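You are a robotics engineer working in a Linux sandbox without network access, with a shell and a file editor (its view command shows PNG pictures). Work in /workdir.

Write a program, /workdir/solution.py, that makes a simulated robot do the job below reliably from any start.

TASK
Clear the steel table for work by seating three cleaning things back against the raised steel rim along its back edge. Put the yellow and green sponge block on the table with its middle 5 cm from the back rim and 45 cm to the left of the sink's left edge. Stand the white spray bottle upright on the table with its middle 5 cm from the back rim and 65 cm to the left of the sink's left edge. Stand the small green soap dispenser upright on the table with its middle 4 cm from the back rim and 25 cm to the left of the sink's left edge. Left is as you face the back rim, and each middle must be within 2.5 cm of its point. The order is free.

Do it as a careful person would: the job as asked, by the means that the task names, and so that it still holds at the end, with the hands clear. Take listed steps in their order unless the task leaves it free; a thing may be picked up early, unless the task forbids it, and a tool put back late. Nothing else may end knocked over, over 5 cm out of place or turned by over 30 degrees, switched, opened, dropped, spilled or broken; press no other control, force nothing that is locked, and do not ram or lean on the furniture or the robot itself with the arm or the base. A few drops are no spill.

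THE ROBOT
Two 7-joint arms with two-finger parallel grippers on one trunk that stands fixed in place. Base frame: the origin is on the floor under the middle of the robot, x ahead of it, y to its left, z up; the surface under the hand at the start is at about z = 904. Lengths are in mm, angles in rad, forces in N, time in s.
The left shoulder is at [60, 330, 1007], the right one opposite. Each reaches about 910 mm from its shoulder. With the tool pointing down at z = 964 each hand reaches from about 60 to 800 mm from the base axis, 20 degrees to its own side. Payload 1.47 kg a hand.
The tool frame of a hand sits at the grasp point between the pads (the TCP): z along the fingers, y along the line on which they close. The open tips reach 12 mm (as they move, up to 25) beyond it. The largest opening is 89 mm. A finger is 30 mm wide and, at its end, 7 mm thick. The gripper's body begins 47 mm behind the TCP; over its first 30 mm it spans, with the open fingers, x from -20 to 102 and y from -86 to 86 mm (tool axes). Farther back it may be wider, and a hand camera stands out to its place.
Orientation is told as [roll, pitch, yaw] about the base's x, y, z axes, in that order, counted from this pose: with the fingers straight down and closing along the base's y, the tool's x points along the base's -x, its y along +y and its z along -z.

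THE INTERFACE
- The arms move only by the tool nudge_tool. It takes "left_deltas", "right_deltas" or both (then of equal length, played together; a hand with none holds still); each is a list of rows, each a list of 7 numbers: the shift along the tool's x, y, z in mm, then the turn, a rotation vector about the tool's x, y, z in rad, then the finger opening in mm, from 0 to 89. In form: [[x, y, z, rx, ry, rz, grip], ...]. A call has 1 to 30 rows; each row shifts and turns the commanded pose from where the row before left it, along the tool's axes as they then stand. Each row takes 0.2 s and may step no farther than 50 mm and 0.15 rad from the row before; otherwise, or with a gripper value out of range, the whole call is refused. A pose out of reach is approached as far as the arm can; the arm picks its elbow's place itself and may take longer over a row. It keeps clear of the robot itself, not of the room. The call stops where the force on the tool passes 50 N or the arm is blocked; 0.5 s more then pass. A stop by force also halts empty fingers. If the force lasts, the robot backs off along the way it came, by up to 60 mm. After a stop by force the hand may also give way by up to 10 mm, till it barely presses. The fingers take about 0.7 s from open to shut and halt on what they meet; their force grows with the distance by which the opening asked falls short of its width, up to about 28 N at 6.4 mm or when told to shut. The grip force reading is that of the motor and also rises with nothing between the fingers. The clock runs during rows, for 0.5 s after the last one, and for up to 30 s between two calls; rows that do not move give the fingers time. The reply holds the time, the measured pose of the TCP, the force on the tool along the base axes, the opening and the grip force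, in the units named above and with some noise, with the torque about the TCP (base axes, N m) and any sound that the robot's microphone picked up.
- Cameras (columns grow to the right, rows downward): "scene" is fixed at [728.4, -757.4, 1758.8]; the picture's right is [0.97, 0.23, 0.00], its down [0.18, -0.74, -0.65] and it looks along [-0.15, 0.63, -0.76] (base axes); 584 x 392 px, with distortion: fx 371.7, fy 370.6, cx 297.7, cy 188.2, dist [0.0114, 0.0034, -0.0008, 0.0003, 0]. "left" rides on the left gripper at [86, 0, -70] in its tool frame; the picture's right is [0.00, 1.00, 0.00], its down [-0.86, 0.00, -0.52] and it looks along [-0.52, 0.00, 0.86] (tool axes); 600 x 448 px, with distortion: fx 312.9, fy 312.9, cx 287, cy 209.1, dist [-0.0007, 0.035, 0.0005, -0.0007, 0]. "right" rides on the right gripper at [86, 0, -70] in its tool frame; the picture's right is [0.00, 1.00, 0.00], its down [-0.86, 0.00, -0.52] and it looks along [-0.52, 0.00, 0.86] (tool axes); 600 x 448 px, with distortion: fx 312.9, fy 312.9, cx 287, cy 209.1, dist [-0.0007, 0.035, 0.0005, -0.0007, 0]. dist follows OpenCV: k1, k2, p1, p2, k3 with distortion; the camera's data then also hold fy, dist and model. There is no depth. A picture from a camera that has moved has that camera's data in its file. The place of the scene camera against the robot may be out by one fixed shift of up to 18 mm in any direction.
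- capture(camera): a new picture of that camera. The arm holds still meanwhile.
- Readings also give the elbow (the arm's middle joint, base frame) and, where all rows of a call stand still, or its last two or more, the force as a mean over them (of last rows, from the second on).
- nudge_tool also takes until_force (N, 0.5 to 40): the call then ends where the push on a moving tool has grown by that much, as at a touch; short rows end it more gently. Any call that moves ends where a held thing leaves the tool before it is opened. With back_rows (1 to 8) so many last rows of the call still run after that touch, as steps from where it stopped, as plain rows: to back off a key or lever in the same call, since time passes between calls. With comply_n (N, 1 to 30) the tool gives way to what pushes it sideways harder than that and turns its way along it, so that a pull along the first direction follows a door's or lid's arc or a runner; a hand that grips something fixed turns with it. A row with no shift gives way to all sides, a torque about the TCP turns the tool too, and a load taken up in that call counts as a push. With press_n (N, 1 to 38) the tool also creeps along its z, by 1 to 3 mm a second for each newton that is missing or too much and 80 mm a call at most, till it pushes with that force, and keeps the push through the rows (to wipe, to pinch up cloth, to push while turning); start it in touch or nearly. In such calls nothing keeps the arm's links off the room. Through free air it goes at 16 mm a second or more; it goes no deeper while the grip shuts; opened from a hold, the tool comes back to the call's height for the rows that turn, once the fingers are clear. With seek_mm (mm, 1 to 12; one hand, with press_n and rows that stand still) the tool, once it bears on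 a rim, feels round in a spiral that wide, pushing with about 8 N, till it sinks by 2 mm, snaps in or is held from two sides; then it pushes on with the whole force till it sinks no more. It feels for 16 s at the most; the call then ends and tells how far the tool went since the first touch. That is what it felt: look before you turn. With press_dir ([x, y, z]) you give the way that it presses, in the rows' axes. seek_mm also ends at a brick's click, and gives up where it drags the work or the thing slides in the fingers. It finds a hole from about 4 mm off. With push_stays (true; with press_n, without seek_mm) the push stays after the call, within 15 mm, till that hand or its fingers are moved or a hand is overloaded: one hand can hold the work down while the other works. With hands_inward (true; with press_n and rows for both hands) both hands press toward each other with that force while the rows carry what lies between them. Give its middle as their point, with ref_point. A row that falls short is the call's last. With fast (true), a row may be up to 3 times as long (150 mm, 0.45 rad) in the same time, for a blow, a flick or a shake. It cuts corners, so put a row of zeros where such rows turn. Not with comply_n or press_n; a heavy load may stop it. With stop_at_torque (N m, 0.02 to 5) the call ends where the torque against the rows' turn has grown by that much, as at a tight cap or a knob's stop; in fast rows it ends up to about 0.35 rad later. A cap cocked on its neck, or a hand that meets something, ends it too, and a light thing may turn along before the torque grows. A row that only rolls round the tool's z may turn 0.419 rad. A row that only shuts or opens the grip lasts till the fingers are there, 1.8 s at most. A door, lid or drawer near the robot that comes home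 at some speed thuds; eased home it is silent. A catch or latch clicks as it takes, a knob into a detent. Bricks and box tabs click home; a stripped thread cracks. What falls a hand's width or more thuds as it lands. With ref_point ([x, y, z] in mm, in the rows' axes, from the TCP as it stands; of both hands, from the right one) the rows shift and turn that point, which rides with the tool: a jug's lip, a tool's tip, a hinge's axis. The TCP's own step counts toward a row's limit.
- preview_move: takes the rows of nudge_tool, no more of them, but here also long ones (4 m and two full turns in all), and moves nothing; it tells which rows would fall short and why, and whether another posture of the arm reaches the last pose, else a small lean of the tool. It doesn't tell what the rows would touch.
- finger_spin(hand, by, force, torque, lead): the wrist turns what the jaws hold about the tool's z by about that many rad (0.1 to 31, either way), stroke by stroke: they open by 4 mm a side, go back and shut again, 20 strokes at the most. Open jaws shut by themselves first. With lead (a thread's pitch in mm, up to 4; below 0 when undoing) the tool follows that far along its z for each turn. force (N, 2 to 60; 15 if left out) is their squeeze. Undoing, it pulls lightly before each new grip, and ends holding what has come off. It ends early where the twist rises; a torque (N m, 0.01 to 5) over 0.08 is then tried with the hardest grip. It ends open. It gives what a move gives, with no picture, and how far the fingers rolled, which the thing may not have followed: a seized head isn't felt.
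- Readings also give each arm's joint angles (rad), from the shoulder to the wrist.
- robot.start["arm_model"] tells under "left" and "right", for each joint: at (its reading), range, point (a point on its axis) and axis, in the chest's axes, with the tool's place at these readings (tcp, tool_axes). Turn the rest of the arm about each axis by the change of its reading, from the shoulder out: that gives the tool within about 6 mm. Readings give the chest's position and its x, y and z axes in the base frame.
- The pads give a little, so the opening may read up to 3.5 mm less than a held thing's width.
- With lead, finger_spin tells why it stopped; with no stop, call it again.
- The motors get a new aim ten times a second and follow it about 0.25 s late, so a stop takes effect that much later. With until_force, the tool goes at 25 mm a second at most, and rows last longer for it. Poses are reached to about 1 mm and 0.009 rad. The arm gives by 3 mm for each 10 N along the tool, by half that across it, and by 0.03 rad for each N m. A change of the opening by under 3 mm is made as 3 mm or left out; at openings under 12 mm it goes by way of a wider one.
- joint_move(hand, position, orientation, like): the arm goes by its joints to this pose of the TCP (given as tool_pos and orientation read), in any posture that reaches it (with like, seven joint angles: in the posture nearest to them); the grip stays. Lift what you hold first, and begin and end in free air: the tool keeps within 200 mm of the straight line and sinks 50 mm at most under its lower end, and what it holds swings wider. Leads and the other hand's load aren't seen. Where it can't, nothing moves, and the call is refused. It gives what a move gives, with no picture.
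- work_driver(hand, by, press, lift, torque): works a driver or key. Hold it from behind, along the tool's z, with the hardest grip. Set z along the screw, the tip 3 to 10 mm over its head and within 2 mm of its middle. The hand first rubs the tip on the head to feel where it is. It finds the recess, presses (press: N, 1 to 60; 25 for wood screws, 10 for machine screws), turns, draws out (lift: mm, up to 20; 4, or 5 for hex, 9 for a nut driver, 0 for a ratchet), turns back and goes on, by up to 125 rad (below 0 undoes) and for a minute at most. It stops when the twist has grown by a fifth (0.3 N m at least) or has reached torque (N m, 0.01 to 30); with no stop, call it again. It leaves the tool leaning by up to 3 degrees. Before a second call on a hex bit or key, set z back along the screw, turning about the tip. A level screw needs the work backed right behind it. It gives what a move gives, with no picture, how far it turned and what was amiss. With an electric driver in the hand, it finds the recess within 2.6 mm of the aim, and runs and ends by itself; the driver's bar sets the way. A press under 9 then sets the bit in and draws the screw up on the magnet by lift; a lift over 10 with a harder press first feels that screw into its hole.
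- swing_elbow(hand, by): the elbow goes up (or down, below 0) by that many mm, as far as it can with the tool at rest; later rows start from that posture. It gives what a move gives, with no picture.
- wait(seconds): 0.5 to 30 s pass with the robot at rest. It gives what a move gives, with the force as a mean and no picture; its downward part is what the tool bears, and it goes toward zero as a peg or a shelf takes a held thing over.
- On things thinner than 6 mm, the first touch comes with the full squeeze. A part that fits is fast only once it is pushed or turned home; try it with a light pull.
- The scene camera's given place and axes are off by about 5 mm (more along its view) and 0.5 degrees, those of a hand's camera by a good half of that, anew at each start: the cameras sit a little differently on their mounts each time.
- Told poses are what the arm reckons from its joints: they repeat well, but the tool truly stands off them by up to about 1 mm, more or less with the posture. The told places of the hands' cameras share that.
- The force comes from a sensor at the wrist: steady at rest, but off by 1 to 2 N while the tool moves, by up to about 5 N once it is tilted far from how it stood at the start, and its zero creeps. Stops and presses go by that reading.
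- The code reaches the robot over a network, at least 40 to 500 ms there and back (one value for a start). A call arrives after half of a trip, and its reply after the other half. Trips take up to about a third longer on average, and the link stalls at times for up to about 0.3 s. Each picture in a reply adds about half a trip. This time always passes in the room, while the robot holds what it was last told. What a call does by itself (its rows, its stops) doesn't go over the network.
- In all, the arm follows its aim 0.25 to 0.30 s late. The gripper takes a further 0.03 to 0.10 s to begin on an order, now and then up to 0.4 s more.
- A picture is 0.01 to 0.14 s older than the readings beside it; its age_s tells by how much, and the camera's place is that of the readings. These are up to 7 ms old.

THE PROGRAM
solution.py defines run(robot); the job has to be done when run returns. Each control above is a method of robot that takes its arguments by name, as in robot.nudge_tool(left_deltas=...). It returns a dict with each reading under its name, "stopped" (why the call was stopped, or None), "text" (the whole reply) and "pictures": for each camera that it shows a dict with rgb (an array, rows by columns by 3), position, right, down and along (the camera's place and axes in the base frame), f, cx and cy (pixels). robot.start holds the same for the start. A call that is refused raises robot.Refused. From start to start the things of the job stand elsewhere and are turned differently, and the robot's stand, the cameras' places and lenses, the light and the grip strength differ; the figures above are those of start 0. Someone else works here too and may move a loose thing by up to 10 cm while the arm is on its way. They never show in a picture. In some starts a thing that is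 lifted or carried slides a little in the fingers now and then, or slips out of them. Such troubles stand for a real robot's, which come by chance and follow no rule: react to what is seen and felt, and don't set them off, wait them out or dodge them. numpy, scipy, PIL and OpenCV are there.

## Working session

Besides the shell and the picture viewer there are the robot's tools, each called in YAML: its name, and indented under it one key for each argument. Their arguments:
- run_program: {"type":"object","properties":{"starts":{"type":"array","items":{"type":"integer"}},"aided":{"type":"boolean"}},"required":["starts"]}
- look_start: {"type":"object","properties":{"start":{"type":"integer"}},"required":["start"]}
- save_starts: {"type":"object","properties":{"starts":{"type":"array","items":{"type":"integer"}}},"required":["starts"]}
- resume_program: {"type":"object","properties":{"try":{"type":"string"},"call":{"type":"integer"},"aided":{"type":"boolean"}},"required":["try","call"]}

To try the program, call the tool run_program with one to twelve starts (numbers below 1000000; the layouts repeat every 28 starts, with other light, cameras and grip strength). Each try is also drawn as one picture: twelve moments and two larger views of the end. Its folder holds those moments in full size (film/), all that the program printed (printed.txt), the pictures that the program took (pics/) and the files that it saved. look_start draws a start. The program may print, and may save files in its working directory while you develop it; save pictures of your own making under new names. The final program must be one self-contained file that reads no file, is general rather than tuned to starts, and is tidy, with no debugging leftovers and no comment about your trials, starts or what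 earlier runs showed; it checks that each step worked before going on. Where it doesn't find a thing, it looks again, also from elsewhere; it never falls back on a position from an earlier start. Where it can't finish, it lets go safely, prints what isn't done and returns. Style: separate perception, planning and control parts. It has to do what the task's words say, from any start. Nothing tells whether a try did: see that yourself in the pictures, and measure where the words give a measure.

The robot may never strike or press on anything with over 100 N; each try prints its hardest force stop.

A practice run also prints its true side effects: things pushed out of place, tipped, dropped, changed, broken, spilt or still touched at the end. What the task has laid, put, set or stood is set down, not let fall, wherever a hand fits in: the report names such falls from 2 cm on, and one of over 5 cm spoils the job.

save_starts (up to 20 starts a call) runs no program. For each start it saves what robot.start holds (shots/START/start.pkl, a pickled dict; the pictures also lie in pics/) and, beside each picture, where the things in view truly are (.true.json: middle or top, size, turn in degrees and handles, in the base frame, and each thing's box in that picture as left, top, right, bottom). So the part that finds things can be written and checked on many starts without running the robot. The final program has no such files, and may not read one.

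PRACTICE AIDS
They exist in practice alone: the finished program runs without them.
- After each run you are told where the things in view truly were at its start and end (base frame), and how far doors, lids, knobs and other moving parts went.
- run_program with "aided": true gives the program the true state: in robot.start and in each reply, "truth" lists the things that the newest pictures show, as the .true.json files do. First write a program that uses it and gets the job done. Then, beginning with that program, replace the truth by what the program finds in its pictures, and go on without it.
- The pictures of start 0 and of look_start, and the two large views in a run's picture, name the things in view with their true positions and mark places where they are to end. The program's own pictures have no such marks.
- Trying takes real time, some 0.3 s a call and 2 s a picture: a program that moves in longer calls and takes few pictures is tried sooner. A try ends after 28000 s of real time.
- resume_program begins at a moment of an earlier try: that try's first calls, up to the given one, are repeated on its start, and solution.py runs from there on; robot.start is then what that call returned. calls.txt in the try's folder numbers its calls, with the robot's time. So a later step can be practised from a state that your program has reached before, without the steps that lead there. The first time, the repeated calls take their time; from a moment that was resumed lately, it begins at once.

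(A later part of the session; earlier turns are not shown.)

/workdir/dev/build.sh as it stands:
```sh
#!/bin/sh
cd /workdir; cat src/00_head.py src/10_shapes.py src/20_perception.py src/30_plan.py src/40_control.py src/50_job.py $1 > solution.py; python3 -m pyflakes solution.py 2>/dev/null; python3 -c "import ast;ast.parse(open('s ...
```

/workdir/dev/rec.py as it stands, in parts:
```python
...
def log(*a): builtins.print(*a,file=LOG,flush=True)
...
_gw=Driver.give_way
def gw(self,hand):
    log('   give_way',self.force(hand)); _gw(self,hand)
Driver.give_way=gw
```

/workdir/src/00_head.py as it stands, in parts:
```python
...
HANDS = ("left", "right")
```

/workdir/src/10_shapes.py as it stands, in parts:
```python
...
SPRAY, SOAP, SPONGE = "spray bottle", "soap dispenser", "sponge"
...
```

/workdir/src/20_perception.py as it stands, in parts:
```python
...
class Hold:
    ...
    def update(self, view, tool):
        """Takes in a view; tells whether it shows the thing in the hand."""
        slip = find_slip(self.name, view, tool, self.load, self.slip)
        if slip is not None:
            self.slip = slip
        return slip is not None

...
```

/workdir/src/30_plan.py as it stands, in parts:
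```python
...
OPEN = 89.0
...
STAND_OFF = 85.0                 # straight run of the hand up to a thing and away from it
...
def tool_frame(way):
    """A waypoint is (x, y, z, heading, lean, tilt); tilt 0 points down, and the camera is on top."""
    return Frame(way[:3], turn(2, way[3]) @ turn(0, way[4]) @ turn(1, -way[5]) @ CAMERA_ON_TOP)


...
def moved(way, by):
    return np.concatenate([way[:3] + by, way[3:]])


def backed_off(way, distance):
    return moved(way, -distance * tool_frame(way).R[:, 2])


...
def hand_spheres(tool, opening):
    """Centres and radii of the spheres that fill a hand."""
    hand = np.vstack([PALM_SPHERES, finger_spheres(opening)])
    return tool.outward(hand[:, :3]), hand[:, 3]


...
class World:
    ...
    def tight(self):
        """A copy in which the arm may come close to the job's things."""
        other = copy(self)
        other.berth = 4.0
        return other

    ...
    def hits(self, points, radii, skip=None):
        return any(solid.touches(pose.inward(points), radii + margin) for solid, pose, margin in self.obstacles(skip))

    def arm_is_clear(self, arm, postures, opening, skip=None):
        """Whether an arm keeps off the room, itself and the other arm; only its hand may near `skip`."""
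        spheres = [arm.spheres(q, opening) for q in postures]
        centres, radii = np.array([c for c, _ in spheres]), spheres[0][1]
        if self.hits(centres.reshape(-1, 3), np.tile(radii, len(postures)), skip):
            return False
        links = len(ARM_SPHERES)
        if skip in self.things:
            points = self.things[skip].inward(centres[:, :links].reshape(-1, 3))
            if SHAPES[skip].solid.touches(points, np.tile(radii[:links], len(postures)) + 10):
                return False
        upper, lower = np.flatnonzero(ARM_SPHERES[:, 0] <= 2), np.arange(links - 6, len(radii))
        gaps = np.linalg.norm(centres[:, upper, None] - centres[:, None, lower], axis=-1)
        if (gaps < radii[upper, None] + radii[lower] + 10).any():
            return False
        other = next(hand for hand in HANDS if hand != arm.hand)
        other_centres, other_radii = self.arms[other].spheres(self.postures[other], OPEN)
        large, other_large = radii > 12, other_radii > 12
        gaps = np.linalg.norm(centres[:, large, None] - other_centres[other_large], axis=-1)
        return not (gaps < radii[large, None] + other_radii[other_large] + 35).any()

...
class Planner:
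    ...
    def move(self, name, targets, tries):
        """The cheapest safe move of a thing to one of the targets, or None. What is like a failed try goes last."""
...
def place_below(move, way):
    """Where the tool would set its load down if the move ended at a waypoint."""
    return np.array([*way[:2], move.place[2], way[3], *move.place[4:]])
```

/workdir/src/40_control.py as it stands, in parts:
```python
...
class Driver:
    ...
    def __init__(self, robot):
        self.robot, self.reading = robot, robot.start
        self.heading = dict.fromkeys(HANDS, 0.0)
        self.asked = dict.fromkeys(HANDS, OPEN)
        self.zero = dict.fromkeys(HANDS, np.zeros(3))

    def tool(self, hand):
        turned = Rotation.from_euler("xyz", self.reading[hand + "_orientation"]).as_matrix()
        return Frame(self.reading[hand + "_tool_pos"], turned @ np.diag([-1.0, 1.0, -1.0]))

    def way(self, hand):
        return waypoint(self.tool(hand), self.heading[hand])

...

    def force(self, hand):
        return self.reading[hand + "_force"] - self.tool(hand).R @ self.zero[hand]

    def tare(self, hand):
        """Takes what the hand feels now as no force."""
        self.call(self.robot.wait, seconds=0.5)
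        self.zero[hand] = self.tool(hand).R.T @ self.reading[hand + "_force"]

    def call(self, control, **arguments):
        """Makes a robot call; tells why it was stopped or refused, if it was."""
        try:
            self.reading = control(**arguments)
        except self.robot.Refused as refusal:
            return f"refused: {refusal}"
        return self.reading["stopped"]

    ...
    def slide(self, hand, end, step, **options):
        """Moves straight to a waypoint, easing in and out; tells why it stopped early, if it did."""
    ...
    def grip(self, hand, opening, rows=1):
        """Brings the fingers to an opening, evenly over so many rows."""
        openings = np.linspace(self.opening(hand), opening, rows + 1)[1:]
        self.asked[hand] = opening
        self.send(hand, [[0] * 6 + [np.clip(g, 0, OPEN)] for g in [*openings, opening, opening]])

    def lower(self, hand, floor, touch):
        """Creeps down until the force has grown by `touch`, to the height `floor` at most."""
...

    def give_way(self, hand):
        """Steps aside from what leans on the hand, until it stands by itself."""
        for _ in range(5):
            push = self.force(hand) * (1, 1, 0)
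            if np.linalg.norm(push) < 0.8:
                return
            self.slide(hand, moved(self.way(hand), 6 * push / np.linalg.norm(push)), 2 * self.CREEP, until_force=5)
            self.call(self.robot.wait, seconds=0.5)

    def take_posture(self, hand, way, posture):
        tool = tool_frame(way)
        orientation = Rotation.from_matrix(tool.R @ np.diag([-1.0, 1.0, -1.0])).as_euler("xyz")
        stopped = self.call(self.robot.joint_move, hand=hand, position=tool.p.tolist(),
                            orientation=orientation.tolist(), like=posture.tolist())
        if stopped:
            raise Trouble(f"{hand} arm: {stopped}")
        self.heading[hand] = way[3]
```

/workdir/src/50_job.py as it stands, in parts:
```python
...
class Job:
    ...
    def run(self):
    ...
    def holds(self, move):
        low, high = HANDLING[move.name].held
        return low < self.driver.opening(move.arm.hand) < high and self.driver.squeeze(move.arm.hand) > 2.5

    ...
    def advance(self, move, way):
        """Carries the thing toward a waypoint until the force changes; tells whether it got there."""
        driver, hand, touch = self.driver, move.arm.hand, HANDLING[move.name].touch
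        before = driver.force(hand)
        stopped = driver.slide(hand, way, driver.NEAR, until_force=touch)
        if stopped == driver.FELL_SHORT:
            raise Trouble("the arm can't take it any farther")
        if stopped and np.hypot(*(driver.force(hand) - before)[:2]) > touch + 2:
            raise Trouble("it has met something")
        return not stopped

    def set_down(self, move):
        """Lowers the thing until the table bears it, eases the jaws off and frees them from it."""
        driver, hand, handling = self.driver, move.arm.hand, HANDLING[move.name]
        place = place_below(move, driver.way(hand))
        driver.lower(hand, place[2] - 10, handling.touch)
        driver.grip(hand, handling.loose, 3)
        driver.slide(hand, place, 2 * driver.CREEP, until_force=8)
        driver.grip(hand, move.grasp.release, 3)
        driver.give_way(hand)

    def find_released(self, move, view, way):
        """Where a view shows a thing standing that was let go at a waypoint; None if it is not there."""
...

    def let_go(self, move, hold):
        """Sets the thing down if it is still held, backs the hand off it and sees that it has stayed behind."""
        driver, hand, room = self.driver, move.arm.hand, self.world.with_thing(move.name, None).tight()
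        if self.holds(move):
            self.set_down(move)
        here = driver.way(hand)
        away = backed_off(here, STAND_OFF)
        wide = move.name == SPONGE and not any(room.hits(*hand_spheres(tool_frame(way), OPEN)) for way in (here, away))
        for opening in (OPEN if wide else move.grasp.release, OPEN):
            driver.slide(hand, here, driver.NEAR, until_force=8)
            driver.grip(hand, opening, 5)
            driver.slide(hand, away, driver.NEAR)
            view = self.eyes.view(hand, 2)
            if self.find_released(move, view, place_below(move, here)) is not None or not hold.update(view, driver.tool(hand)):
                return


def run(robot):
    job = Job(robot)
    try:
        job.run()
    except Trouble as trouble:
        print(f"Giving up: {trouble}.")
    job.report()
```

View /workdir/runs/019_start52/film.png

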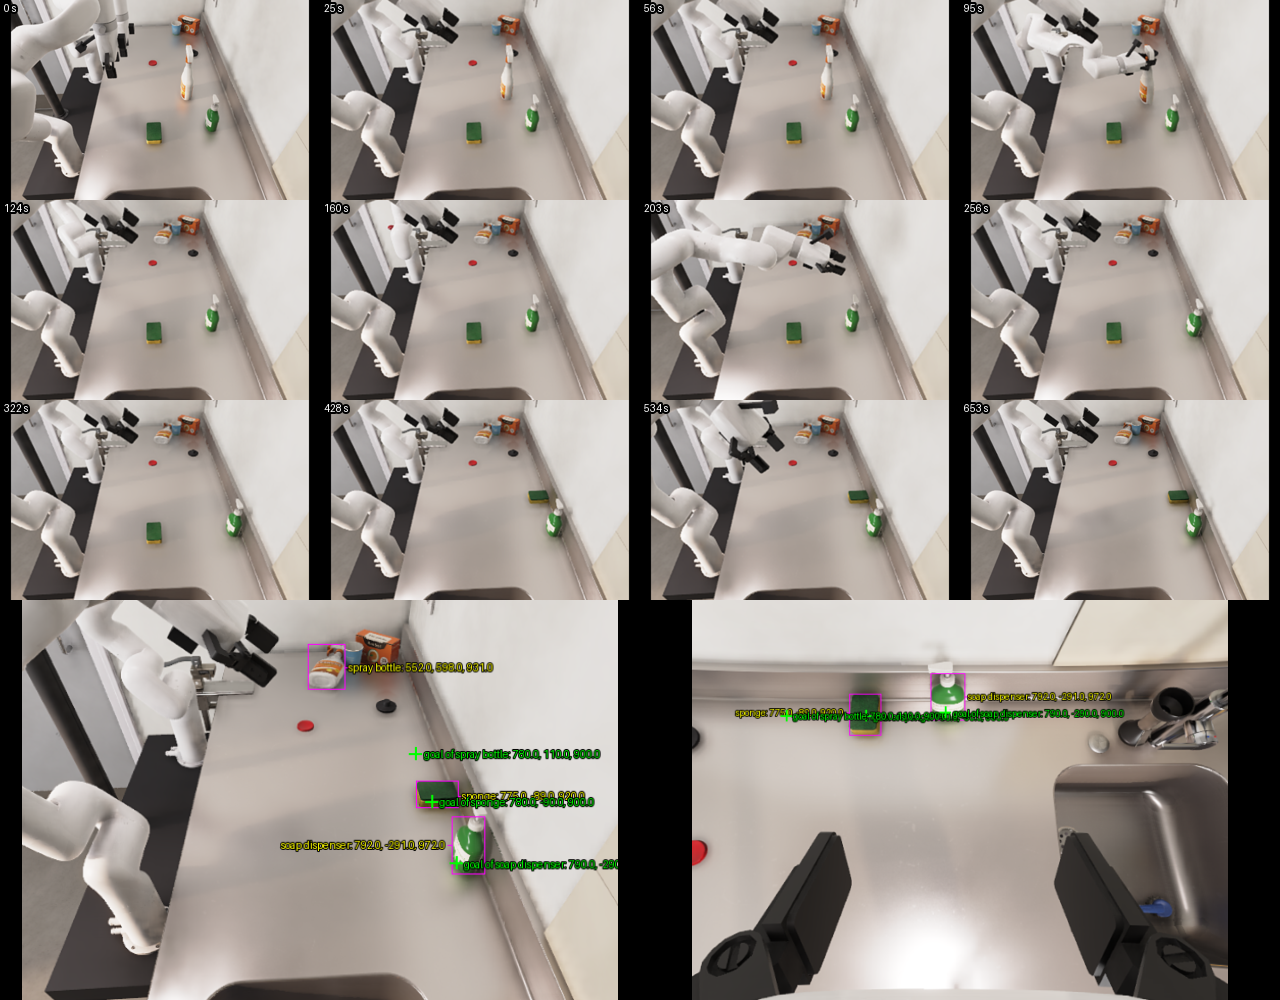

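```bash
cd /workdir && for s in 26 27; do n=$(grep -n "PRINT.*slipped" runs/016_start$s/log.txt | head -1 | cut -d: -f1); sed -n "$((n-18)),$((n+2))p" runs/016_start$s/log.txt | grep -v "shot\|track" | cut -c1-260; echo; done; grep -h "give_way" runs/019*/log.txt | awk '{printf "%s ",$0} END {print ""}' | sed 's/give_way//g; s/  */ /g'; awk '/^MOVE sponge/{f=1} /^SURVEY/{f=0} f' runs/019_start56/log.txt | grep -v "shot\|track s[op][ar]" | cut -c1-150 | tail -n 22
```

```text
    76.3 r [425.5, -256.3, 1049.2] F [0.0, 0.1, 0.3] g 66.0 0.1 ([425.0, -209.0, 972.0], -90.0, 0)
    79.7 r [425.2, -218.5, 1034.3] F [-0.1, -0.1, 0.4] g 66.0 0.2 ([425.0, -209.0, 972.0], -90.0, 0)
    82.5 r [425.2, -218.8, 1034.5] F [-0.2, -0.1, 0.2] g 30.8 27.3 ([425.0, -209.0, 973.0], -90.0, 0)
        slip [-2.   2.   1.5 -1.5] true rel [-54.4  -0.3  30.2] 0
    85.7 r [426.7, -218.6, 1061.3] F [-0.4, 0.2, 0.6] g 21.9 27.2 ([424.0, -207.0, 973.0], -89.0, 2)
    88.8 r [426.5, -218.5, 1061.2] F [-0.2, 0.3, -0.1] g 88.7 0.1 ([422.0, -207.0, 972.0], -89.0, 0)
    92.2 r [426.1, -298.4, 1089.9] F [-0.2, 0.1, 0.2] g 88.7 0.0 ([422.0, -207.0, 972.0], -89.0, 0)
LET_GO cpu 0 bench [-1.2 -2.2] 0.0 | spr [ 0.3 -0.2] 0 miss 394 | soa [0.9 1.3] 1 miss 368 | spo [0.5 0.1] 0 miss 234 litter [[703.0, 385.0, 35.0, 30.0], [333.0, 302.0, 28.0, 8.0]]
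PRINT Starting over with the soap dispenser: it slipped out of the fingers.
    95.2 r [427.2, -298.1, 1244.1] F [0.1, 0.3, 0.0] g 88.7 0.1 ([422.0, -207.0, 972.0], -89.0, 0)
    99.6 r [400.1, -296.8, 1413.4] F [-0.3, -0.3, -0.3] g 88.7 0.0 ([422.0, -207.0, 972.0], -89.0, 0)

    122.6 r [292.0, -439.9, 1048.8] F [0.5, 0.1, 0.6] g 65.6 0.1 ([314.0, -401.0, 972.0], -90.0, 0)
    125.3 r [311.1, -407.3, 1034.4] F [0.3, 0.2, 0.7] g 65.6 0.1 ([314.0, -401.0, 972.0], -90.0, 0)
    127.6 r [311.0, -407.3, 1034.6] F [0.1, 0.3, 0.8] g 30.4 27.7 ([315.0, -401.0, 973.0], -90.0, 1)
        slip [-3.3  3.1 -0.8 -1.5] true rel [-55.3   0.5  28.2] 1
    129.8 r [310.6, -407.8, 1060.8] F [0.5, 0.3, -2.2] g 30.4 27.7 ([314.0, -402.0, 999.0], -90.0, 1)
        slip [-3.3  3.1 -0.8 -1.5] true rel [-55.7   0.3  27.7] 1
    132.6 r [381.4, -389.4, 1061.6] F [-0.5, 0.7, 1.7] g 24.0 28.3 ([371.0, -383.0, 976.0], -113.0, 10)
    134.8 r [382.1, -389.2, 1061.4] F [0.4, 0.4, 0.6] g 88.8 0.1 ([358.0, -385.0, 972.0], -113.0, 0)
    138.1 r [343.7, -458.8, 1089.6] F [0.3, 0.7, 0.5] g 88.8 0.1 ([358.0, -385.0, 972.0], -113.0, 0)
LET_GO cpu 0 bench [1.9 0. ] 0.0 | spr [2.8 1.4] 0 miss 1 | soa [1.5 2.6] 2 miss 442 | spo [2.1 1.9] 0 miss 543 litter [[709.0, 336.0, 35.0, 30.0], [400.0, 369.0, 30.0, 8.0]]
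PRINT Starting over with the soap dispenser: it slipped out of the fingers.
    141.4 r [343.2, -459.0, 1243.0] F [0.3, 0.4, 0.5] g 88.8 0.1 ([358.0, -385.0, 972.0], -113.0, 0)
    144.8 r [400.0, -296.9, 1413.7] F [0.1, 0.4, 0.6] g 88.8 0.1 ([358.0, -385.0, 972.0], -113.0, 0)

 [-0. 0.3 0. ] [-0.3 0.2 -0.1] [0.3 0.2 0.3] [0.2 0.1 0. ] [ 0.6 -0.3 -0.3] [ 0.8 0. -0.4] [-0. -0.9 0.1] [-0.1 0.1 0.2] [-0.6 0.4 0.3] [-0. -0. -0.4] [-0.2 0.1 0.1] [ 0.1 0. -0. ] [ 0. -0.2 -0.3] [-0.2 0.8 -0.1] [-0.9 -1.5 -0.3] [0.2 0.3 0. ] [-0.5 -0.3 -0.3] [-0.8 -0.4 0.2] [ 0.2 -0.1 -0.2] [ 0.1 -0.2 0.1] [-0.2 0. 0.2] [0.2 0.2 0. ] [ 0.2 0.1 -0.1] [-0.3 0.4 0.2] [-0.4 0.1 -0.7] [-0.6 0.3 0.3] [-1.5 0.9 0.1] [ 0.4 -0.4 -0.9] [-0.1 -0.3 -0.9] [ 0.1 -0.1 0.2] [-0.2 0.4 0.3] [-0.5 0.9 -0.5] [-0.3 -0. 0. ] [-0.2 -0.4 0.5] [-0.1 0. 0.2] [-0. 0.3 0. ] 
    249.7 r [820.1, -38.1, 934.2] F [-0.4, -0.5, 2.0] g 72.0 0.0 ([823.0, -37.0, 920.0], None, None)
    251.4 r [820.0, -37.8, 934.5] F [-0.4, -0.3, 1.8] g 72.0 0.0 ([823.0, -37.0, 920.0], None, None)
   give_way [-1.5  0.9  0.1]
    252.6 r [814.2, -34.0, 934.4] F [-0.2, -0.5, 1.9] g 72.0 0.0 ([823.0, -37.0, 920.0], None, None)
    253.8 r [814.3, -34.1, 934.3] F [-0.1, -0.5, 1.8] g 72.0 0.1 ([823.0, -37.0, 920.0], None, None)
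    255.1 r [809.5, -31.1, 934.8] F [-0.7, -0.4, 1.8] g 72.0 0.2 ([822.0, -34.0, 920.0], None, None)
    256.2 r [809.5, -31.1, 934.4] F [-0.5, -0.1, 1.9] g 72.0 0.1 ([822.0, -34.0, 920.0], None, None)
    257.5 r [804.0, -27.9, 934.3] F [-0.5, -0.5, 2.0] g 72.0 0.1 ([821.0, -31.0, 920.0], None, None)
    258.7 r [804.2, -28.0, 934.2] F [-0.6, -0.1, 2.2] g 72.0 0.1 ([821.0, -31.0, 920.0], None, None)
    260.0 r [799.2, -25.1, 934.2] F [-0.2, -0.2, 1.8] g 72.0 0.1 ([820.0, -29.0, 920.0], None, None)
    261.1 r [799.2, -24.8, 934.3] F [-0.4, -0.5, 2.2] g 72.0 0.0 ([820.0, -29.0, 920.0], None, None)
    262.4 r [793.8, -22.1, 934.7] F [-0.5, -0.5, 1.8] g 72.0 0.1 ([817.0, -26.0, 920.0], None, None)
    263.5 r [793.9, -22.2, 934.4] F [-0.5, -0.6, 1.8] g 72.0 0.1 ([817.0, -26.0, 920.0], None, None)
    265.6 r [793.9, -22.1, 934.4] F [-0.5, -0.7, 1.9] g 88.8 0.0 ([817.0, -26.0, 920.0], None, None)
    268.9 r [731.0, -22.8, 991.3] F [-0.4, -0.5, 1.9] g 88.8 0.1 ([817.0, -26.0, 920.0], None, None)
        track spo [3.5 0.7] 0
LET_GO cpu 0 bench [2.9 2.8] 0.0 | spr [2.3 2.6] 0 miss 2 | soa [1.  1.5] -1 miss 2 | spo [3.5 0.7] 0 miss 17 litter [[638.0, 300.0, 28.0, 8.0], [754.
    272.3 r [730.7, -23.6, 1244.6] F [-0.7, -0.3, 2.5] g 88.8 0.0 ([817.0, -26.0, 920.0], None, None)
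    275.6 r [540.8, -330.2, 1272.1] F [-0.7, -0.6, 2.0] g 88.8 0.0 ([817.0, -26.0, 920.0], None, None)
    277.9 r [400.4, -297.4, 1414.1] F [-0.3, -0.4, 1.9] g 88.8 0.0 ([817.0, -26.0, 920.0], None, None)
    283.0 r [399.9, -297.4, 1413.8] F [-0.5, -0.4, 2.2] g 88.8 0.0 ([817.0, -26.0, 920.0], None, None)
        track spo [3.3 2.5] 2
```

```bash
cd /workdir && python3 - <<'E'
p='src/40_control.py'; s=open(p).read()
s=s.replace('''        self.zero = dict.fromkeys(HANDS, np.zeros(3))
''','''        self.unladen = dict.fromkeys(HANDS, 0.0)
''')
old=s[s.index('    def force(self, hand):'):s.index('    def call(self')]
new='''    def force(self, hand):
        return np.array(self.reading[hand + "_force"])

    def feel(self, hand):
        """The mean force on a hand at rest."""
        self.call(self.robot.wait, seconds=0.5)
        return self.force(hand)

    def tare(self, hand):
        self.unladen[hand] = self.feel(hand)[2]

    def bears_weight(self, hand):
        return self.unladen[hand] - self.feel(hand)[2] > 1.5

'''
s=s.replace(old,new)
old=s[s.index('    def give_way(self'):s.index('    def take_posture(self')]
new='''    def give_way(self, hand, free):
        """Steps aside from what leans on the hand, until the sideways force is `free` again."""
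        for _ in range(5):
            push = (self.feel(hand) - free) * (1, 1, 0)
            if np.linalg.norm(push) < 0.8:
                return
            self.slide(hand, moved(self.way(hand), 6 * push / np.linalg.norm(push)), 2 * self.CREEP, until_force=5)

'''
s=s.replace(old,new); open(p,'w').write(s)

p='src/50_job.py'; s=open(p).read()
s=s.replace('''        place = place_below(move, driver.way(hand))
        driver.lower(''','''        place, free = place_below(move, driver.way(hand)), driver.feel(hand)
        driver.lower(''').replace('driver.give_way(hand)','driver.give_way(hand, free)')
s=s.replace('''        before = driver.force(hand)
        stopped = driver.slide(hand, way, driver.NEAR, until_force=touch)''','''        start, before = driver.way(hand), driver.force(hand)
        stopped = driver.slide(hand, way, driver.NEAR, until_force=touch)''').replace('''> touch + 2:
            raise''','''> touch + 2:
            driver.slide(hand, start, driver.NEAR)
            raise''')
old=s[s.index('    def let_go(self'):s.index('def run(robot):')]
new='''    def let_go(self, move, hold):
        """Sets the thing down if it is still on the hand, and backs the hand off it until it stays behind."""
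        driver, hand = self.driver, move.arm.hand
        if self.holds(move) or driver.bears_weight(hand):
            self.set_down(move)
        for again in (False, True, True):
            if again:
                driver.slide(hand, backed_off(driver.way(hand), -STAND_OFF), driver.NEAR, until_force=8)
                self.set_down(move)
            here = driver.way(hand)
            wide = move.name == SPONGE and (again or self.world.has_room_to_open(here, SPONGE))
            driver.grip(hand, OPEN if wide else move.grasp.release, 5)
            driver.slide(hand, backed_off(here, STAND_OFF), driver.NEAR)
            view = self.eyes.view(hand, 2)
            stands = self.find_released(move, view, place_below(move, here)) is not None
            if not driver.bears_weight(hand) and (stands or not hold.update(view, driver.tool(hand))):
                return


'''
s=s.replace(old,new); open(p,'w').write(s)

p='src/30_plan.py'; s=open(p).read()
s=s.replace('''    def arm_is_clear(self''','''    def has_room_to_open(self, way, name):
        """Whether a hand that has set a thing down can open wide and back off."""
        return not any(self.tight().hits(*hand_spheres(tool_frame(backed_off(way, back)), OPEN), name)
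                       for back in (0, STAND_OFF))

    def arm_is_clear(self''')
open(p,'w').write(s)
p='dev/rec.py'; s=open(p).read()
s=s.replace("def gw(self,hand):\n    log('   give_way',self.force(hand)); _gw(self,hand)","def gw(self,hand,free):\n    log('   give_way',self.force(hand)-free); _gw(self,hand,free)")
open(p,'w').write(s)
E
dev/build.sh dev/rec.py; grep -n " 9[01]\.[0-9] s\| 88\.[0-9] s" runs/019_start52/calls.txt
```

```text
1592 solution.py
41:41 88.2 s nudge_tool
42:42 88.5 s capture
43:43 91.3 s nudge_tool
```

```bash
cd /workdir && dev/build.sh dev/rec.py && sed -n '/def carry/,$p' src/50_job.py && ls runs | tail -3
```

```text
1592 solution.py
    def carry(self, move):
        """Takes the thing to its place in short legs; whenever it has slipped, it is set down and gripped afresh."""
        hold = Hold(move.name, move.grasp.load)
        legs = [way for start, end in zip(move.carry, move.carry[1:]) for way in between(start, end, 80, 0.7)]
        try:
            self.lift(move, hold, move.seat)
            for _ in range(len(legs) + HITCHES):
                if not self.sits_well(move, hold):
                    self.lift(move, hold, self.seat_anew(move))
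                    legs = legs or move.carry[-1:]
                elif not legs:
                    return
                elif self.advance(move, legs[0]):
                    legs = legs[1:]
            raise Trouble("it keeps slipping or sticking")
        finally:
            self.let_go(move, hold)

    def holds(self, move):
        low, high = HANDLING[move.name].held
        return low < self.driver.opening(move.arm.hand) < high and self.driver.squeeze(move.arm.hand) > 2.5

    def lift(self, move, hold, seat):
        """Grips the thing between the fingers and raises it to the height at which it is carried."""
        driver, hand = self.driver, move.arm.hand
        driver.grip(hand, HANDLING[move.name].shut, 3)
        if not self.holds(move):
            raise Trouble("the fingers missed it")
        hold.begin(self.eyes.view(hand, 2), driver.tool(hand))
        driver.follow(hand, moved(seat, (move.carry[-1][2] - move.place[2]) * UP), driver.NEAR)

    def sits_well(self, move, hold):
        """Feels and looks whether the thing hangs as it should, and whether the others have kept their places."""
        hand, name, world = move.arm.hand, move.name, self.world
        if not self.holds(move):
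            raise Trouble("it slipped out of the fingers")
        view, tool = self.eyes.view(hand, 2), self.driver.tool(hand)
        hold.update(view, tool)
        world.things[name] = hold.pose(tool)
        self.watch(view, [other for other in world.things if other != name])
        return hold.drop(tool) < SLACK

    def advance(self, move, way):
        """Carries the thing toward a waypoint until the force changes; tells whether it got there."""
        driver, hand, touch = self.driver, move.arm.hand, HANDLING[move.name].touch
        start, before = driver.way(hand), driver.force(hand)
        stopped = driver.slide(hand, way, driver.NEAR, until_force=touch)
        if stopped == driver.FELL_SHORT:
            raise Trouble("the arm can't take it any farther")
        if stopped and np.hypot(*(driver.force(hand) - before)[:2]) > touch + 2:
            driver.slide(hand, start, driver.NEAR)
            raise Trouble("it has met something")
        return not stopped

    def set_down(self, move):
        """Lowers the thing until the table bears it, eases the jaws off and frees them from it."""
        driver, hand, handling = self.driver, move.arm.hand, HANDLING[move.name]
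        place, free = place_below(move, driver.way(hand)), driver.feel(hand)
        driver.lower(hand, place[2] - 10, handling.touch)
        driver.grip(hand, handling.loose, 3)
        driver.slide(hand, place, 2 * driver.CREEP, until_force=8)
        driver.grip(hand, move.grasp.release, 3)
        driver.give_way(hand, free)

    def find_released(self, move, view, way):
        """Where a view shows a thing standing that was let go at a waypoint; None if it is not there."""
        world, pose = self.world, tool_frame(way) * move.grasp.load
        expected = world.things[move.name] = on_table(*pose.p[:2], pose.yaw)
        seen = track(move.name, [view], world.things, world.bench)
        if seen is None or np.linalg.norm(seen.p - expected.p) > 35:
            return None
        world.things[move.name] = seen
        return moved(way, seen.p - expected.p)

    def seat_anew(self, move):
        """Sets the thing down and brings the opened fingers to their seat on it, wherever it has come to stand."""
        driver, hand = self.driver, move.arm.hand
        self.set_down(move)
        seat = self.find_released(move, self.eyes.view(hand, 2), place_below(move, driver.way(hand)))
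        if seat is None:
            raise Trouble("it does not stand where it was set down")
        driver.follow(hand, seat, driver.NEAR, until_force=8)
        return seat

    def let_go(self, move, hold):
        """Sets the thing down if it is still on the hand, and backs the hand off it until it stays behind."""
        driver, hand = self.driver, move.arm.hand
        if self.holds(move) or driver.bears_weight(hand):
            self.set_down(move)
        for again in (False, True, True):
            if again:
                driver.slide(hand, backed_off(driver.way(hand), -STAND_OFF), driver.NEAR, until_force=8)
                self.set_down(move)
            here = driver.way(hand)
            wide = move.name == SPONGE and (again or self.world.has_room_to_open(here, SPONGE))
            driver.grip(hand, OPEN if wide else move.grasp.release, 5)
            driver.slide(hand, backed_off(here, STAND_OFF), driver.NEAR)
            view = self.eyes.view(hand, 2)
            stands = self.find_released(move, view, place_below(move, here)) is not None
            if not driver.bears_weight(hand) and (stands or not hold.update(view, driver.tool(hand))):
                return


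def run(robot):
    job = Job(robot)
    try:
        job.run()
    except Trouble as trouble:
        print(f"Giving up: {trouble}.")
    job.report()
019_start57
019_start58
019_start59
```

run_program:
  starts: [52,60,61,62,63,64,65,66,67,68,69,70]
  aided: true

```text
start 52: the program ran to its end; ended at 717 s after 337 calls; force stops 0; side effects: spray tipped; spray was dropped, not set down; spray bottle was let fall 38 cm into its place; picture: runs/020_start52/film.png
truly, at the start (base frame, mm): sponge middle [442.0, -296.0, 920.0]; steel table top top [490.0, -70.0, 904.0], turned -90.0 degrees; spray bottle middle [618.0, -37.0, 1039.0], turned -90.0 degrees; soap dispenser middle [703.0, -259.0, 972.0], turned -90.0 degrees; red jar lid middle [446.0, 250.0, 907.0], turned -90.0 degrees; soap dispenser pump middle [703.0, -249.0, 1062.0], slid to -0.0 (shut 0.0, open 13.0)
truly, at the end (base frame, mm): sponge middle [773.0, -91.0, 920.0]; steel table top top [490.0, -70.0, 904.0], turned -90.0 degrees; spray bottle middle [485.0, 615.0, 931.0], turned 156.0 degrees; soap dispenser middle [792.0, -291.0, 972.0], turned -88.0 degrees
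truly, parts that move: soap dispenser pump slides from 0 (shut) to 13 (open) mm: -0 at the start, -0 to -0 on the way, -0 at the end; spray bottle trigger turns from 0 (shut) to 20 (open) degrees: -0 at the start, -0 to -0 on the way, -0 at the end
Starting over with the spray bottle: it slipped out of the fingers.
Not done: the spray bottle was not found standing on the table.

start 60: the program ran to its end; ended at 283 s after 141 calls; force stops 0; side effects: none; picture: runs/020_start60/film.png
truly, at the start (base frame, mm): sponge middle [542.0, 3.0, 920.0]; steel table top top [540.0, -20.0, 904.0], turned -90.0 degrees; spray bottle middle [722.0, 151.0, 1039.0], turned -90.0 degrees; soap dispenser middle [627.0, -228.0, 972.0], turned -90.0 degrees; soap dispenser pump middle [627.0, -218.0, 1062.0], slid to -0.0 (shut 0.0, open 13.0)
truly, at the end (base frame, mm): sponge middle [823.0, -41.0, 920.0]; steel table top top [540.0, -20.0, 904.0], turned -90.0 degrees; spray bottle middle [831.0, 158.0, 1039.0], turned -92.0 degrees; soap dispenser middle [839.0, -239.0, 972.0], turned -90.0 degrees
truly, parts that move: soap dispenser pump slides from 0 (shut) to 13 (open) mm: -0 at the start, -0 to -0 on the way, -0 at the end; spray bottle trigger turns from 0 (shut) to 20 (open) degrees: -0 at the start, -0 to -0 on the way, -0 at the end; tap spout turns from 0 (shut) to 140 (open) degrees: 0 at the start, 0 to 0 on the way, 0 at the end

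start 61: the program ran to its end; ended at 301 s after 167 calls; force stops 0; side effects: none; picture: runs/020_start61/film.png
truly, at the start (base frame, mm): sponge middle [553.0, -418.0, 920.0]; steel table top top [590.0, -20.0, 904.0], turned -90.0 degrees; spray bottle middle [614.0, -50.0, 1039.0], turned -90.0 degrees; soap dispenser middle [316.0, -456.0, 972.0], turned -90.0 degrees; soap dispenser pump middle [316.0, -446.0, 1062.0], slid to -0.0 (shut 0.0, open 13.0); spray bottle trigger middle [614.0, -13.0, 1129.0], turned to -0.0 degrees (shut 0.0, open 20.0); red jar lid middle [498.0, 133.0, 907.0], turned -90.0 degrees
truly, at the end (base frame, mm): sponge middle [876.0, -40.0, 920.0]; steel table top top [590.0, -20.0, 904.0], turned -90.0 degrees; spray bottle middle [883.0, 158.0, 1039.0], turned -100.0 degrees; soap dispenser middle [895.0, -239.0, 972.0], turned -110.0 degrees
truly, parts that move: soap dispenser pump slides from 0 (shut) to 13 (open) mm: -0 at the start, -0 to -0 on the way, -0 at the end; spray bottle trigger turns from 0 (shut) to 20 (open) degrees: -0 at the start, -0 to -0 on the way, -0 at the end; tap lever turns from 0 (shut) to 42 (open) degrees: 0 at the start, 0 to 0 on the way, 0 at the end; tap spout turns from 0 (shut) to 140 (open) degrees: 0 at the start, 0 to 0 on the way, 0 at the end; tap temperature knob turns from 0 (shut) to 90 (open) degrees: -0 at the start, -0 to -0 on the way, -0 at the end

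start 62: the program ran to its end; ended at 394 s after 214 calls; force stops 0; side effects: none; picture: runs/020_start62/film.png
truly, at the start (base frame, mm): sponge middle [706.0, 148.0, 920.0]; steel table top top [490.0, 230.0, 904.0], turned -90.0 degrees; spray bottle middle [396.0, 442.0, 1039.0], turned -90.0 degrees; soap dispenser middle [331.0, -15.0, 972.0], turned -90.0 degrees; soap bottle cap middle [445.0, -680.0, 1156.0], turned -78.0 degrees; soap dispenser pump middle [331.0, -5.0, 1062.0], slid to -0.0 (shut 0.0, open 13.0); tap spout middle [632.0, -464.0, 1200.0], turned to 0.0 degrees (shut 0.0, open 140.0); dish soap bottle middle [445.0, -680.0, 1029.0], turned -78.0 degrees; tap lever middle [647.0, -455.0, 1003.0], turned to 0.0 degrees (shut 0.0, open 42.0); tap temperature knob middle [658.0, -503.0, 1003.0], turned to -0.0 degrees (shut 0.0, open 90.0); red jar lid middle [467.0, 550.0, 907.0], turned -90.0 degrees
truly, at the end (base frame, mm): sponge middle [775.0, 206.0, 920.0]; steel table top top [490.0, 230.0, 904.0], turned -90.0 degrees; spray bottle middle [779.0, 404.0, 1039.0], turned -120.0 degrees; soap dispenser middle [790.0, 6.0, 972.0], turned -92.0 degrees; tap spout middle [632.0, -464.0, 1200.0], turned to 0.0 degrees (shut 0.0, open 140.0)
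truly, parts that move: soap dispenser pump slides from 0 (shut) to 13 (open) mm: -0 at the start, -0 to -0 on the way, -0 at the end; tap spout turns from 0 (shut) to 140 (open) degrees: 0 at the start, 0 to 0 on the way, 0 at the end; tap lever turns from 0 (shut) to 42 (open) degrees: 0 at the start, 0 to 0 on the way, 0 at the end; tap temperature knob turns from 0 (shut) to 90 (open) degrees: -0 at the start, -0 to -0 on the way, -0 at the end; soap bottle flip lid turns from 0 (shut) to 165 (open) degrees: 152 at the start, 152 to 152 on the way, 152 at the end; spray bottle trigger turns from 0 (shut) to 20 (open) degrees: -0 at the start, -0 to -0 on the way, -0 at the end

start 63: the program ran to its end; ended at 282 s after 154 calls; force stops 0; side effects: none; picture: runs/020_start63/film.png
truly, at the start (base frame, mm): sponge middle [188.0, -62.0, 920.0]; steel table top top [490.0, 30.0, 904.0], turned -90.0 degrees; spray bottle middle [631.0, 228.0, 1039.0], turned -90.0 degrees; soap dispenser middle [569.0, -280.0, 972.0], turned -90.0 degrees; soap dispenser pump middle [569.0, -270.0, 1062.0], slid to -0.0 (shut 0.0, open 13.0); red jar lid middle [398.0, 264.0, 907.0], turned -90.0 degrees; spray bottle trigger middle [631.0, 265.0, 1129.0], turned to -0.0 degrees (shut 0.0, open 20.0)
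truly, at the end (base frame, mm): sponge middle [777.0, 8.0, 920.0]; steel table top top [490.0, 30.0, 904.0], turned -90.0 degrees; spray bottle middle [783.0, 207.0, 1039.0], turned -90.0 degrees; soap dispenser middle [792.0, -195.0, 972.0], turned -92.0 degrees
truly, parts that move: soap dispenser pump slides from 0 (shut) to 13 (open) mm: -0 at the start, -0 to -0 on the way, -0 at the end; spray bottle trigger turns from 0 (shut) to 20 (open) degrees: -0 at the start, -0 to -0 on the way, -0 at the end; tap spout turns from 0 (shut) to 140 (open) degrees: 0 at the start, 0 to 0 on the way, 0 at the end; tap lever turns from 0 (shut) to 42 (open) degrees: 0 at the start, 0 to 0 on the way, 0 at the end; tap temperature knob turns from 0 (shut) to 90 (open) degrees: -0 at the start, -0 to -0 on the way, -0 at the end

start 64: the program ran to its end; ended at 534 s after 324 calls; force stops 0; side effects: none; picture: runs/020_start64/film.png
truly, at the start (base frame, mm): sponge middle [360.0, 94.0, 920.0]; steel table top top [490.0, -70.0, 904.0], turned -90.0 degrees; spray bottle middle [653.0, 152.0, 1039.0], turned -90.0 degrees; soap dispenser middle [652.0, -432.0, 972.0], turned -90.0 degrees; spray bottle trigger middle [653.0, 188.0, 1129.0], turned to -0.0 degrees (shut 0.0, open 20.0); red jar lid middle [470.0, 250.0, 907.0], turned -90.0 degrees; soap dispenser pump middle [652.0, -422.0, 1062.0], slid to -0.0 (shut 0.0, open 13.0)
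truly, at the end (base frame, mm): sponge middle [772.0, -90.0, 920.0]; steel table top top [490.0, -70.0, 904.0], turned -90.0 degrees; spray bottle middle [779.0, 107.0, 1039.0], turned -94.0 degrees; soap dispenser middle [790.0, -290.0, 972.0], turned -89.0 degrees
truly, parts that move: spray bottle trigger turns from 0 (shut) to 20 (open) degrees: -0 at the start, -0 to -0 on the way, -0 at the end; soap dispenser pump slides from 0 (shut) to 13 (open) mm: -0 at the start, -0 to 0.2 on the way, -0 at the end; tap spout turns from 0 (shut) to 140 (open) degrees: 0 at the start, 0 to 0 on the way, 0 at the end; tap lever turns from 0 (shut) to 42 (open) degrees: 0 at the start, 0 to 0 on the way, 0 at the end; tap temperature knob turns from 0 (shut) to 90 (open) degrees: -0 at the start, -0 to -0 on the way, -0 at the end
Starting over with the soap dispenser: it slipped out of the fingers.

start 65: the program ran to its end; ended at 364 s after 189 calls; force stops 0; side effects: none; picture: runs/020_start65/film.png
truly, at the start (base frame, mm): sponge middle [216.0, -155.0, 920.0]; steel table top top [490.0, 30.0, 904.0], turned -90.0 degrees; spray bottle middle [248.0, 178.0, 1039.0], turned -90.0 degrees; soap dispenser middle [462.0, -251.0, 972.0], turned -90.0 degrees; soap dispenser pump middle [462.0, -241.0, 1062.0], slid to -0.0 (shut 0.0, open 13.0); red jar lid middle [398.0, 307.0, 907.0], turned -90.0 degrees
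truly, at the end (base frame, mm): sponge middle [774.0, 9.0, 920.0]; steel table top top [490.0, 30.0, 904.0], turned -90.0 degrees; spray bottle middle [781.0, 207.0, 1039.0], turned -120.0 degrees; soap dispenser middle [791.0, -191.0, 972.0], turned -91.0 degrees
truly, parts that move: soap dispenser pump slides from 0 (shut) to 13 (open) mm: -0 at the start, -0 to -0 on the way, -0 at the end; spray bottle trigger turns from 0 (shut) to 20 (open) degrees: -0 at the start, -0 to -0 on the way, -0 at the end; tap spout turns from 0 (shut) to 140 (open) degrees: 0 at the start, 0 to 0 on the way, 0 at the end; tap lever turns from 0 (shut) to 42 (open) degrees: 0 at the start, 0 to 0 on the way, 0 at the end

start 66: the program ran to its end; ended at 279 s after 152 calls; force stops 0; side effects: none; picture: runs/020_start66/film.png
truly, at the start (base frame, mm): sponge middle [478.0, -80.0, 920.0]; steel table top top [590.0, -70.0, 904.0], turned -90.0 degrees; spray bottle middle [404.0, 166.0, 1039.0], turned -90.0 degrees; soap dispenser middle [835.0, -356.0, 972.0], turned -90.0 degrees; spray bottle trigger middle [404.0, 202.0, 1129.0], turned to -0.0 degrees (shut 0.0, open 20.0); red jar lid middle [597.0, 250.0, 907.0], turned -90.0 degrees
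truly, at the end (base frame, mm): sponge middle [871.0, -93.0, 920.0]; steel table top top [590.0, -70.0, 904.0], turned -90.0 degrees; spray bottle middle [878.0, 110.0, 1039.0], turned -120.0 degrees; soap dispenser middle [887.0, -292.0, 972.0], turned -88.0 degrees
truly, parts that move: spray bottle trigger turns from 0 (shut) to 20 (open) degrees: -0 at the start, -0 to -0 on the way, -0 at the end; silver drive wheel turns from 0 (shut) to 360 (open) degrees: 0 at the start, 0 to 0 on the way, 0 at the end; can opener head slides from 0 (shut) to 100 (open) mm: -0 at the start, -0 to -0 on the way, -0 at the end; soap dispenser pump slides from 0 (shut) to 13 (open) mm: -0 at the start, -0 to -0 on the way, -0 at the end; tap spout turns from 0 (shut) to 140 (open) degrees: 0 at the start, 0 to 0 on the way, 0 at the end

start 67: the program ran to its end; ended at 293 s after 181 calls; force stops 0; side effects: none; picture: runs/020_start67/film.png
truly, at the start (base frame, mm): sponge middle [391.0, -171.0, 920.0]; steel table top top [490.0, -70.0, 904.0], turned -90.0 degrees; spray bottle middle [462.0, 207.0, 1039.0], turned -90.0 degrees; soap dispenser middle [527.0, -198.0, 972.0], turned -90.0 degrees; spray bottle trigger middle [462.0, 243.0, 1129.0], turned to -0.0 degrees (shut 0.0, open 20.0); soap dispenser pump middle [527.0, -188.0, 1062.0], slid to -0.0 (shut 0.0, open 13.0); red jar lid middle [398.0, 380.0, 907.0], turned -90.0 degrees
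truly, at the end (base frame, mm): sponge middle [770.0, -82.0, 920.0]; steel table top top [490.0, -70.0, 904.0], turned -90.0 degrees; spray bottle middle [776.0, 117.0, 1039.0], turned -90.0 degrees; soap dispenser middle [789.0, -283.0, 972.0], turned -89.0 degrees
truly, parts that move: spray bottle trigger turns from 0 (shut) to 20 (open) degrees: -0 at the start, -0 to -0 on the way, -0 at the end; soap dispenser pump slides from 0 (shut) to 13 (open) mm: -0 at the start, -0 to -0 on the way, -0 at the end
Starting over with the soap dispenser: it slipped out of the fingers.

start 68: the program ran to its end; ended at 713 s after 341 calls; force stops 0; side effects: spray tipped; spray was dropped, not set down; picture: runs/020_start68/film.png
truly, at the start (base frame, mm): sponge middle [311.0, 4.0, 920.0]; steel table top top [540.0, -20.0, 904.0], turned -90.0 degrees; spray bottle middle [400.0, 356.0, 1039.0], turned -90.0 degrees; soap dispenser middle [411.0, -174.0, 972.0], turned -90.0 degrees; spray bottle trigger middle [400.0, 392.0, 1129.0], turned to -0.0 degrees (shut 0.0, open 20.0); soap dispenser pump middle [411.0, -164.0, 1062.0], slid to -0.0 (shut 0.0, open 13.0); red jar lid middle [319.0, 300.0, 907.0], turned -90.0 degrees
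truly, at the end (base frame, mm): sponge middle [826.0, -38.0, 920.0]; steel table top top [540.0, -20.0, 904.0], turned -90.0 degrees; spray bottle middle [497.0, 280.0, 931.0], turned -137.0 degrees; soap dispenser middle [838.0, -237.0, 972.0], turned -129.0 degrees
truly, parts that move: spray bottle trigger turns from 0 (shut) to 20 (open) degrees: -0 at the start, -0 to -0 on the way, -0 at the end; soap dispenser pump slides from 0 (shut) to 13 (open) mm: -0 at the start, -0 to -0 on the way, -0 at the end; can opener head slides from 0 (shut) to 100 (open) mm: -0 at the start, -0 to -0 on the way, -0 at the end; can opener crank turns from 0 (shut) to 360 (open) degrees: 0 at the start, 0 to 0 on the way, 0 at the end; silver drive wheel turns from 0 (shut) to 360 (open) degrees: 0 at the start, 0 to 0 on the way, 0 at the end; silver roller arm slides from 0 (shut) to 3 (open) mm: -0 at the start, -0 to -0 on the way, -0 at the end; tap spout turns from 0 (shut) to 140 (open) degrees: 0 at the start, 0 to 0 on the way, 0 at the end
Starting over with the spray bottle: it slipped out of the fingers.
Not done: the spray bottle was not found standing on the table.

start 69: the program ran to its end; ended at 328 s after 167 calls; force stops 0; side effects: none; picture: runs/020_start69/film.png
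truly, at the start (base frame, mm): sponge middle [442.0, -45.0, 920.0]; steel table top top [540.0, 80.0, 904.0], turned -90.0 degrees; spray bottle middle [532.0, 379.0, 1039.0], turned -90.0 degrees; soap dispenser middle [532.0, -298.0, 972.0], turned -90.0 degrees; spray bottle trigger middle [532.0, 416.0, 1129.0], turned to -0.0 degrees (shut 0.0, open 20.0); red jar lid middle [448.0, 327.0, 907.0], turned -90.0 degrees; soap dispenser pump middle [532.0, -288.0, 1062.0], slid to -0.0 (shut 0.0, open 13.0)
truly, at the end (base frame, mm): sponge middle [825.0, 59.0, 920.0]; steel table top top [540.0, 80.0, 904.0], turned -90.0 degrees; spray bottle middle [831.0, 258.0, 1039.0], turned -110.0 degrees; soap dispenser middle [840.0, -143.0, 972.0], turned -93.0 degrees
truly, parts that move: spray bottle trigger turns from 0 (shut) to 20 (open) degrees: -0 at the start, -0 to -0 on the way, -0 at the end; soap dispenser pump slides from 0 (shut) to 13 (open) mm: -0 at the start, -0 to -0 on the way, -0 at the end; tap spout turns from 0 (shut) to 140 (open) degrees: 0 at the start, 0 to 0 on the way, 0 at the end; tap lever turns from 0 (shut) to 42 (open) degrees: 0 at the start, 0 to 0 on the way, 0 at the end; tap temperature knob turns from 0 (shut) to 90 (open) degrees: -0 at the start, -0 to -0 on the way, -0 at the end

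start 70: the program ran to its end; ended at 657 s after 341 calls; force stops 1, the hardest at 74 N; side effects: spray tipped; spray was dropped, not set down; spray bottle was let fall 10 cm into its place; picture: runs/020_start70/film.png
truly, at the start (base frame, mm): sponge middle [304.0, 72.0, 920.0]; steel table top top [490.0, 230.0, 904.0], turned -90.0 degrees; spray bottle middle [303.0, 620.0, 1039.0], turned -90.0 degrees; soap dispenser middle [329.0, -76.0, 972.0], turned -90.0 degrees; soap dispenser pump middle [329.0, -66.0, 1062.0], slid to -0.0 (shut 0.0, open 13.0); red jar lid middle [202.0, 550.0, 907.0], turned -90.0 degrees
truly, at the end (base frame, mm): sponge middle [264.0, 66.0, 931.0]; steel table top top [490.0, 230.0, 904.0], turned -90.0 degrees; spray bottle middle [337.0, 81.0, 934.0], turned 4.0 degrees; soap dispenser middle [790.0, 13.0, 972.0], turned -105.0 degrees; tap spout middle [632.0, -464.0, 1200.0], turned to 0.0 degrees (shut 0.0, open 140.0)
truly, parts that move: soap dispenser pump slides from 0 (shut) to 13 (open) mm: -0 at the start, -0 to -0 on the way, -0 at the end; tap spout turns from 0 (shut) to 140 (open) degrees: 0 at the start, 0 to 0 on the way, 0 at the end; soap bottle flip lid turns from 0 (shut) to 165 (open) degrees: 152 at the start, 152 to 152 on the way, 152 at the end; spray bottle trigger turns from 0 (shut) to 20 (open) degrees: -0 at the start, -0 to -0 on the way, -0 at the end; can opener head slides from 0 (shut) to 100 (open) mm: -0 at the start, -0 to -0 on the way, -0 at the end; can opener crank turns from 0 (shut) to 360 (open) degrees: 0 at the start, 0 to 0 on the way, 0 at the end; tap lever turns from 0 (shut) to 42 (open) degrees: 0 at the start, 0 to 0 on the way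, 0 at the end
Starting over with the spray bottle: it does not stand where it was set down.
Starting over with the sponge: left arm: stopped in row 3 (left hand): the force on the tool passed its limit at 74 N (the readings are from after the stop); the commanded pose is now the measured one.
Not done: the spray bottle was not found standing on the table.
Not done: the sponge was not found standing on the table.
```

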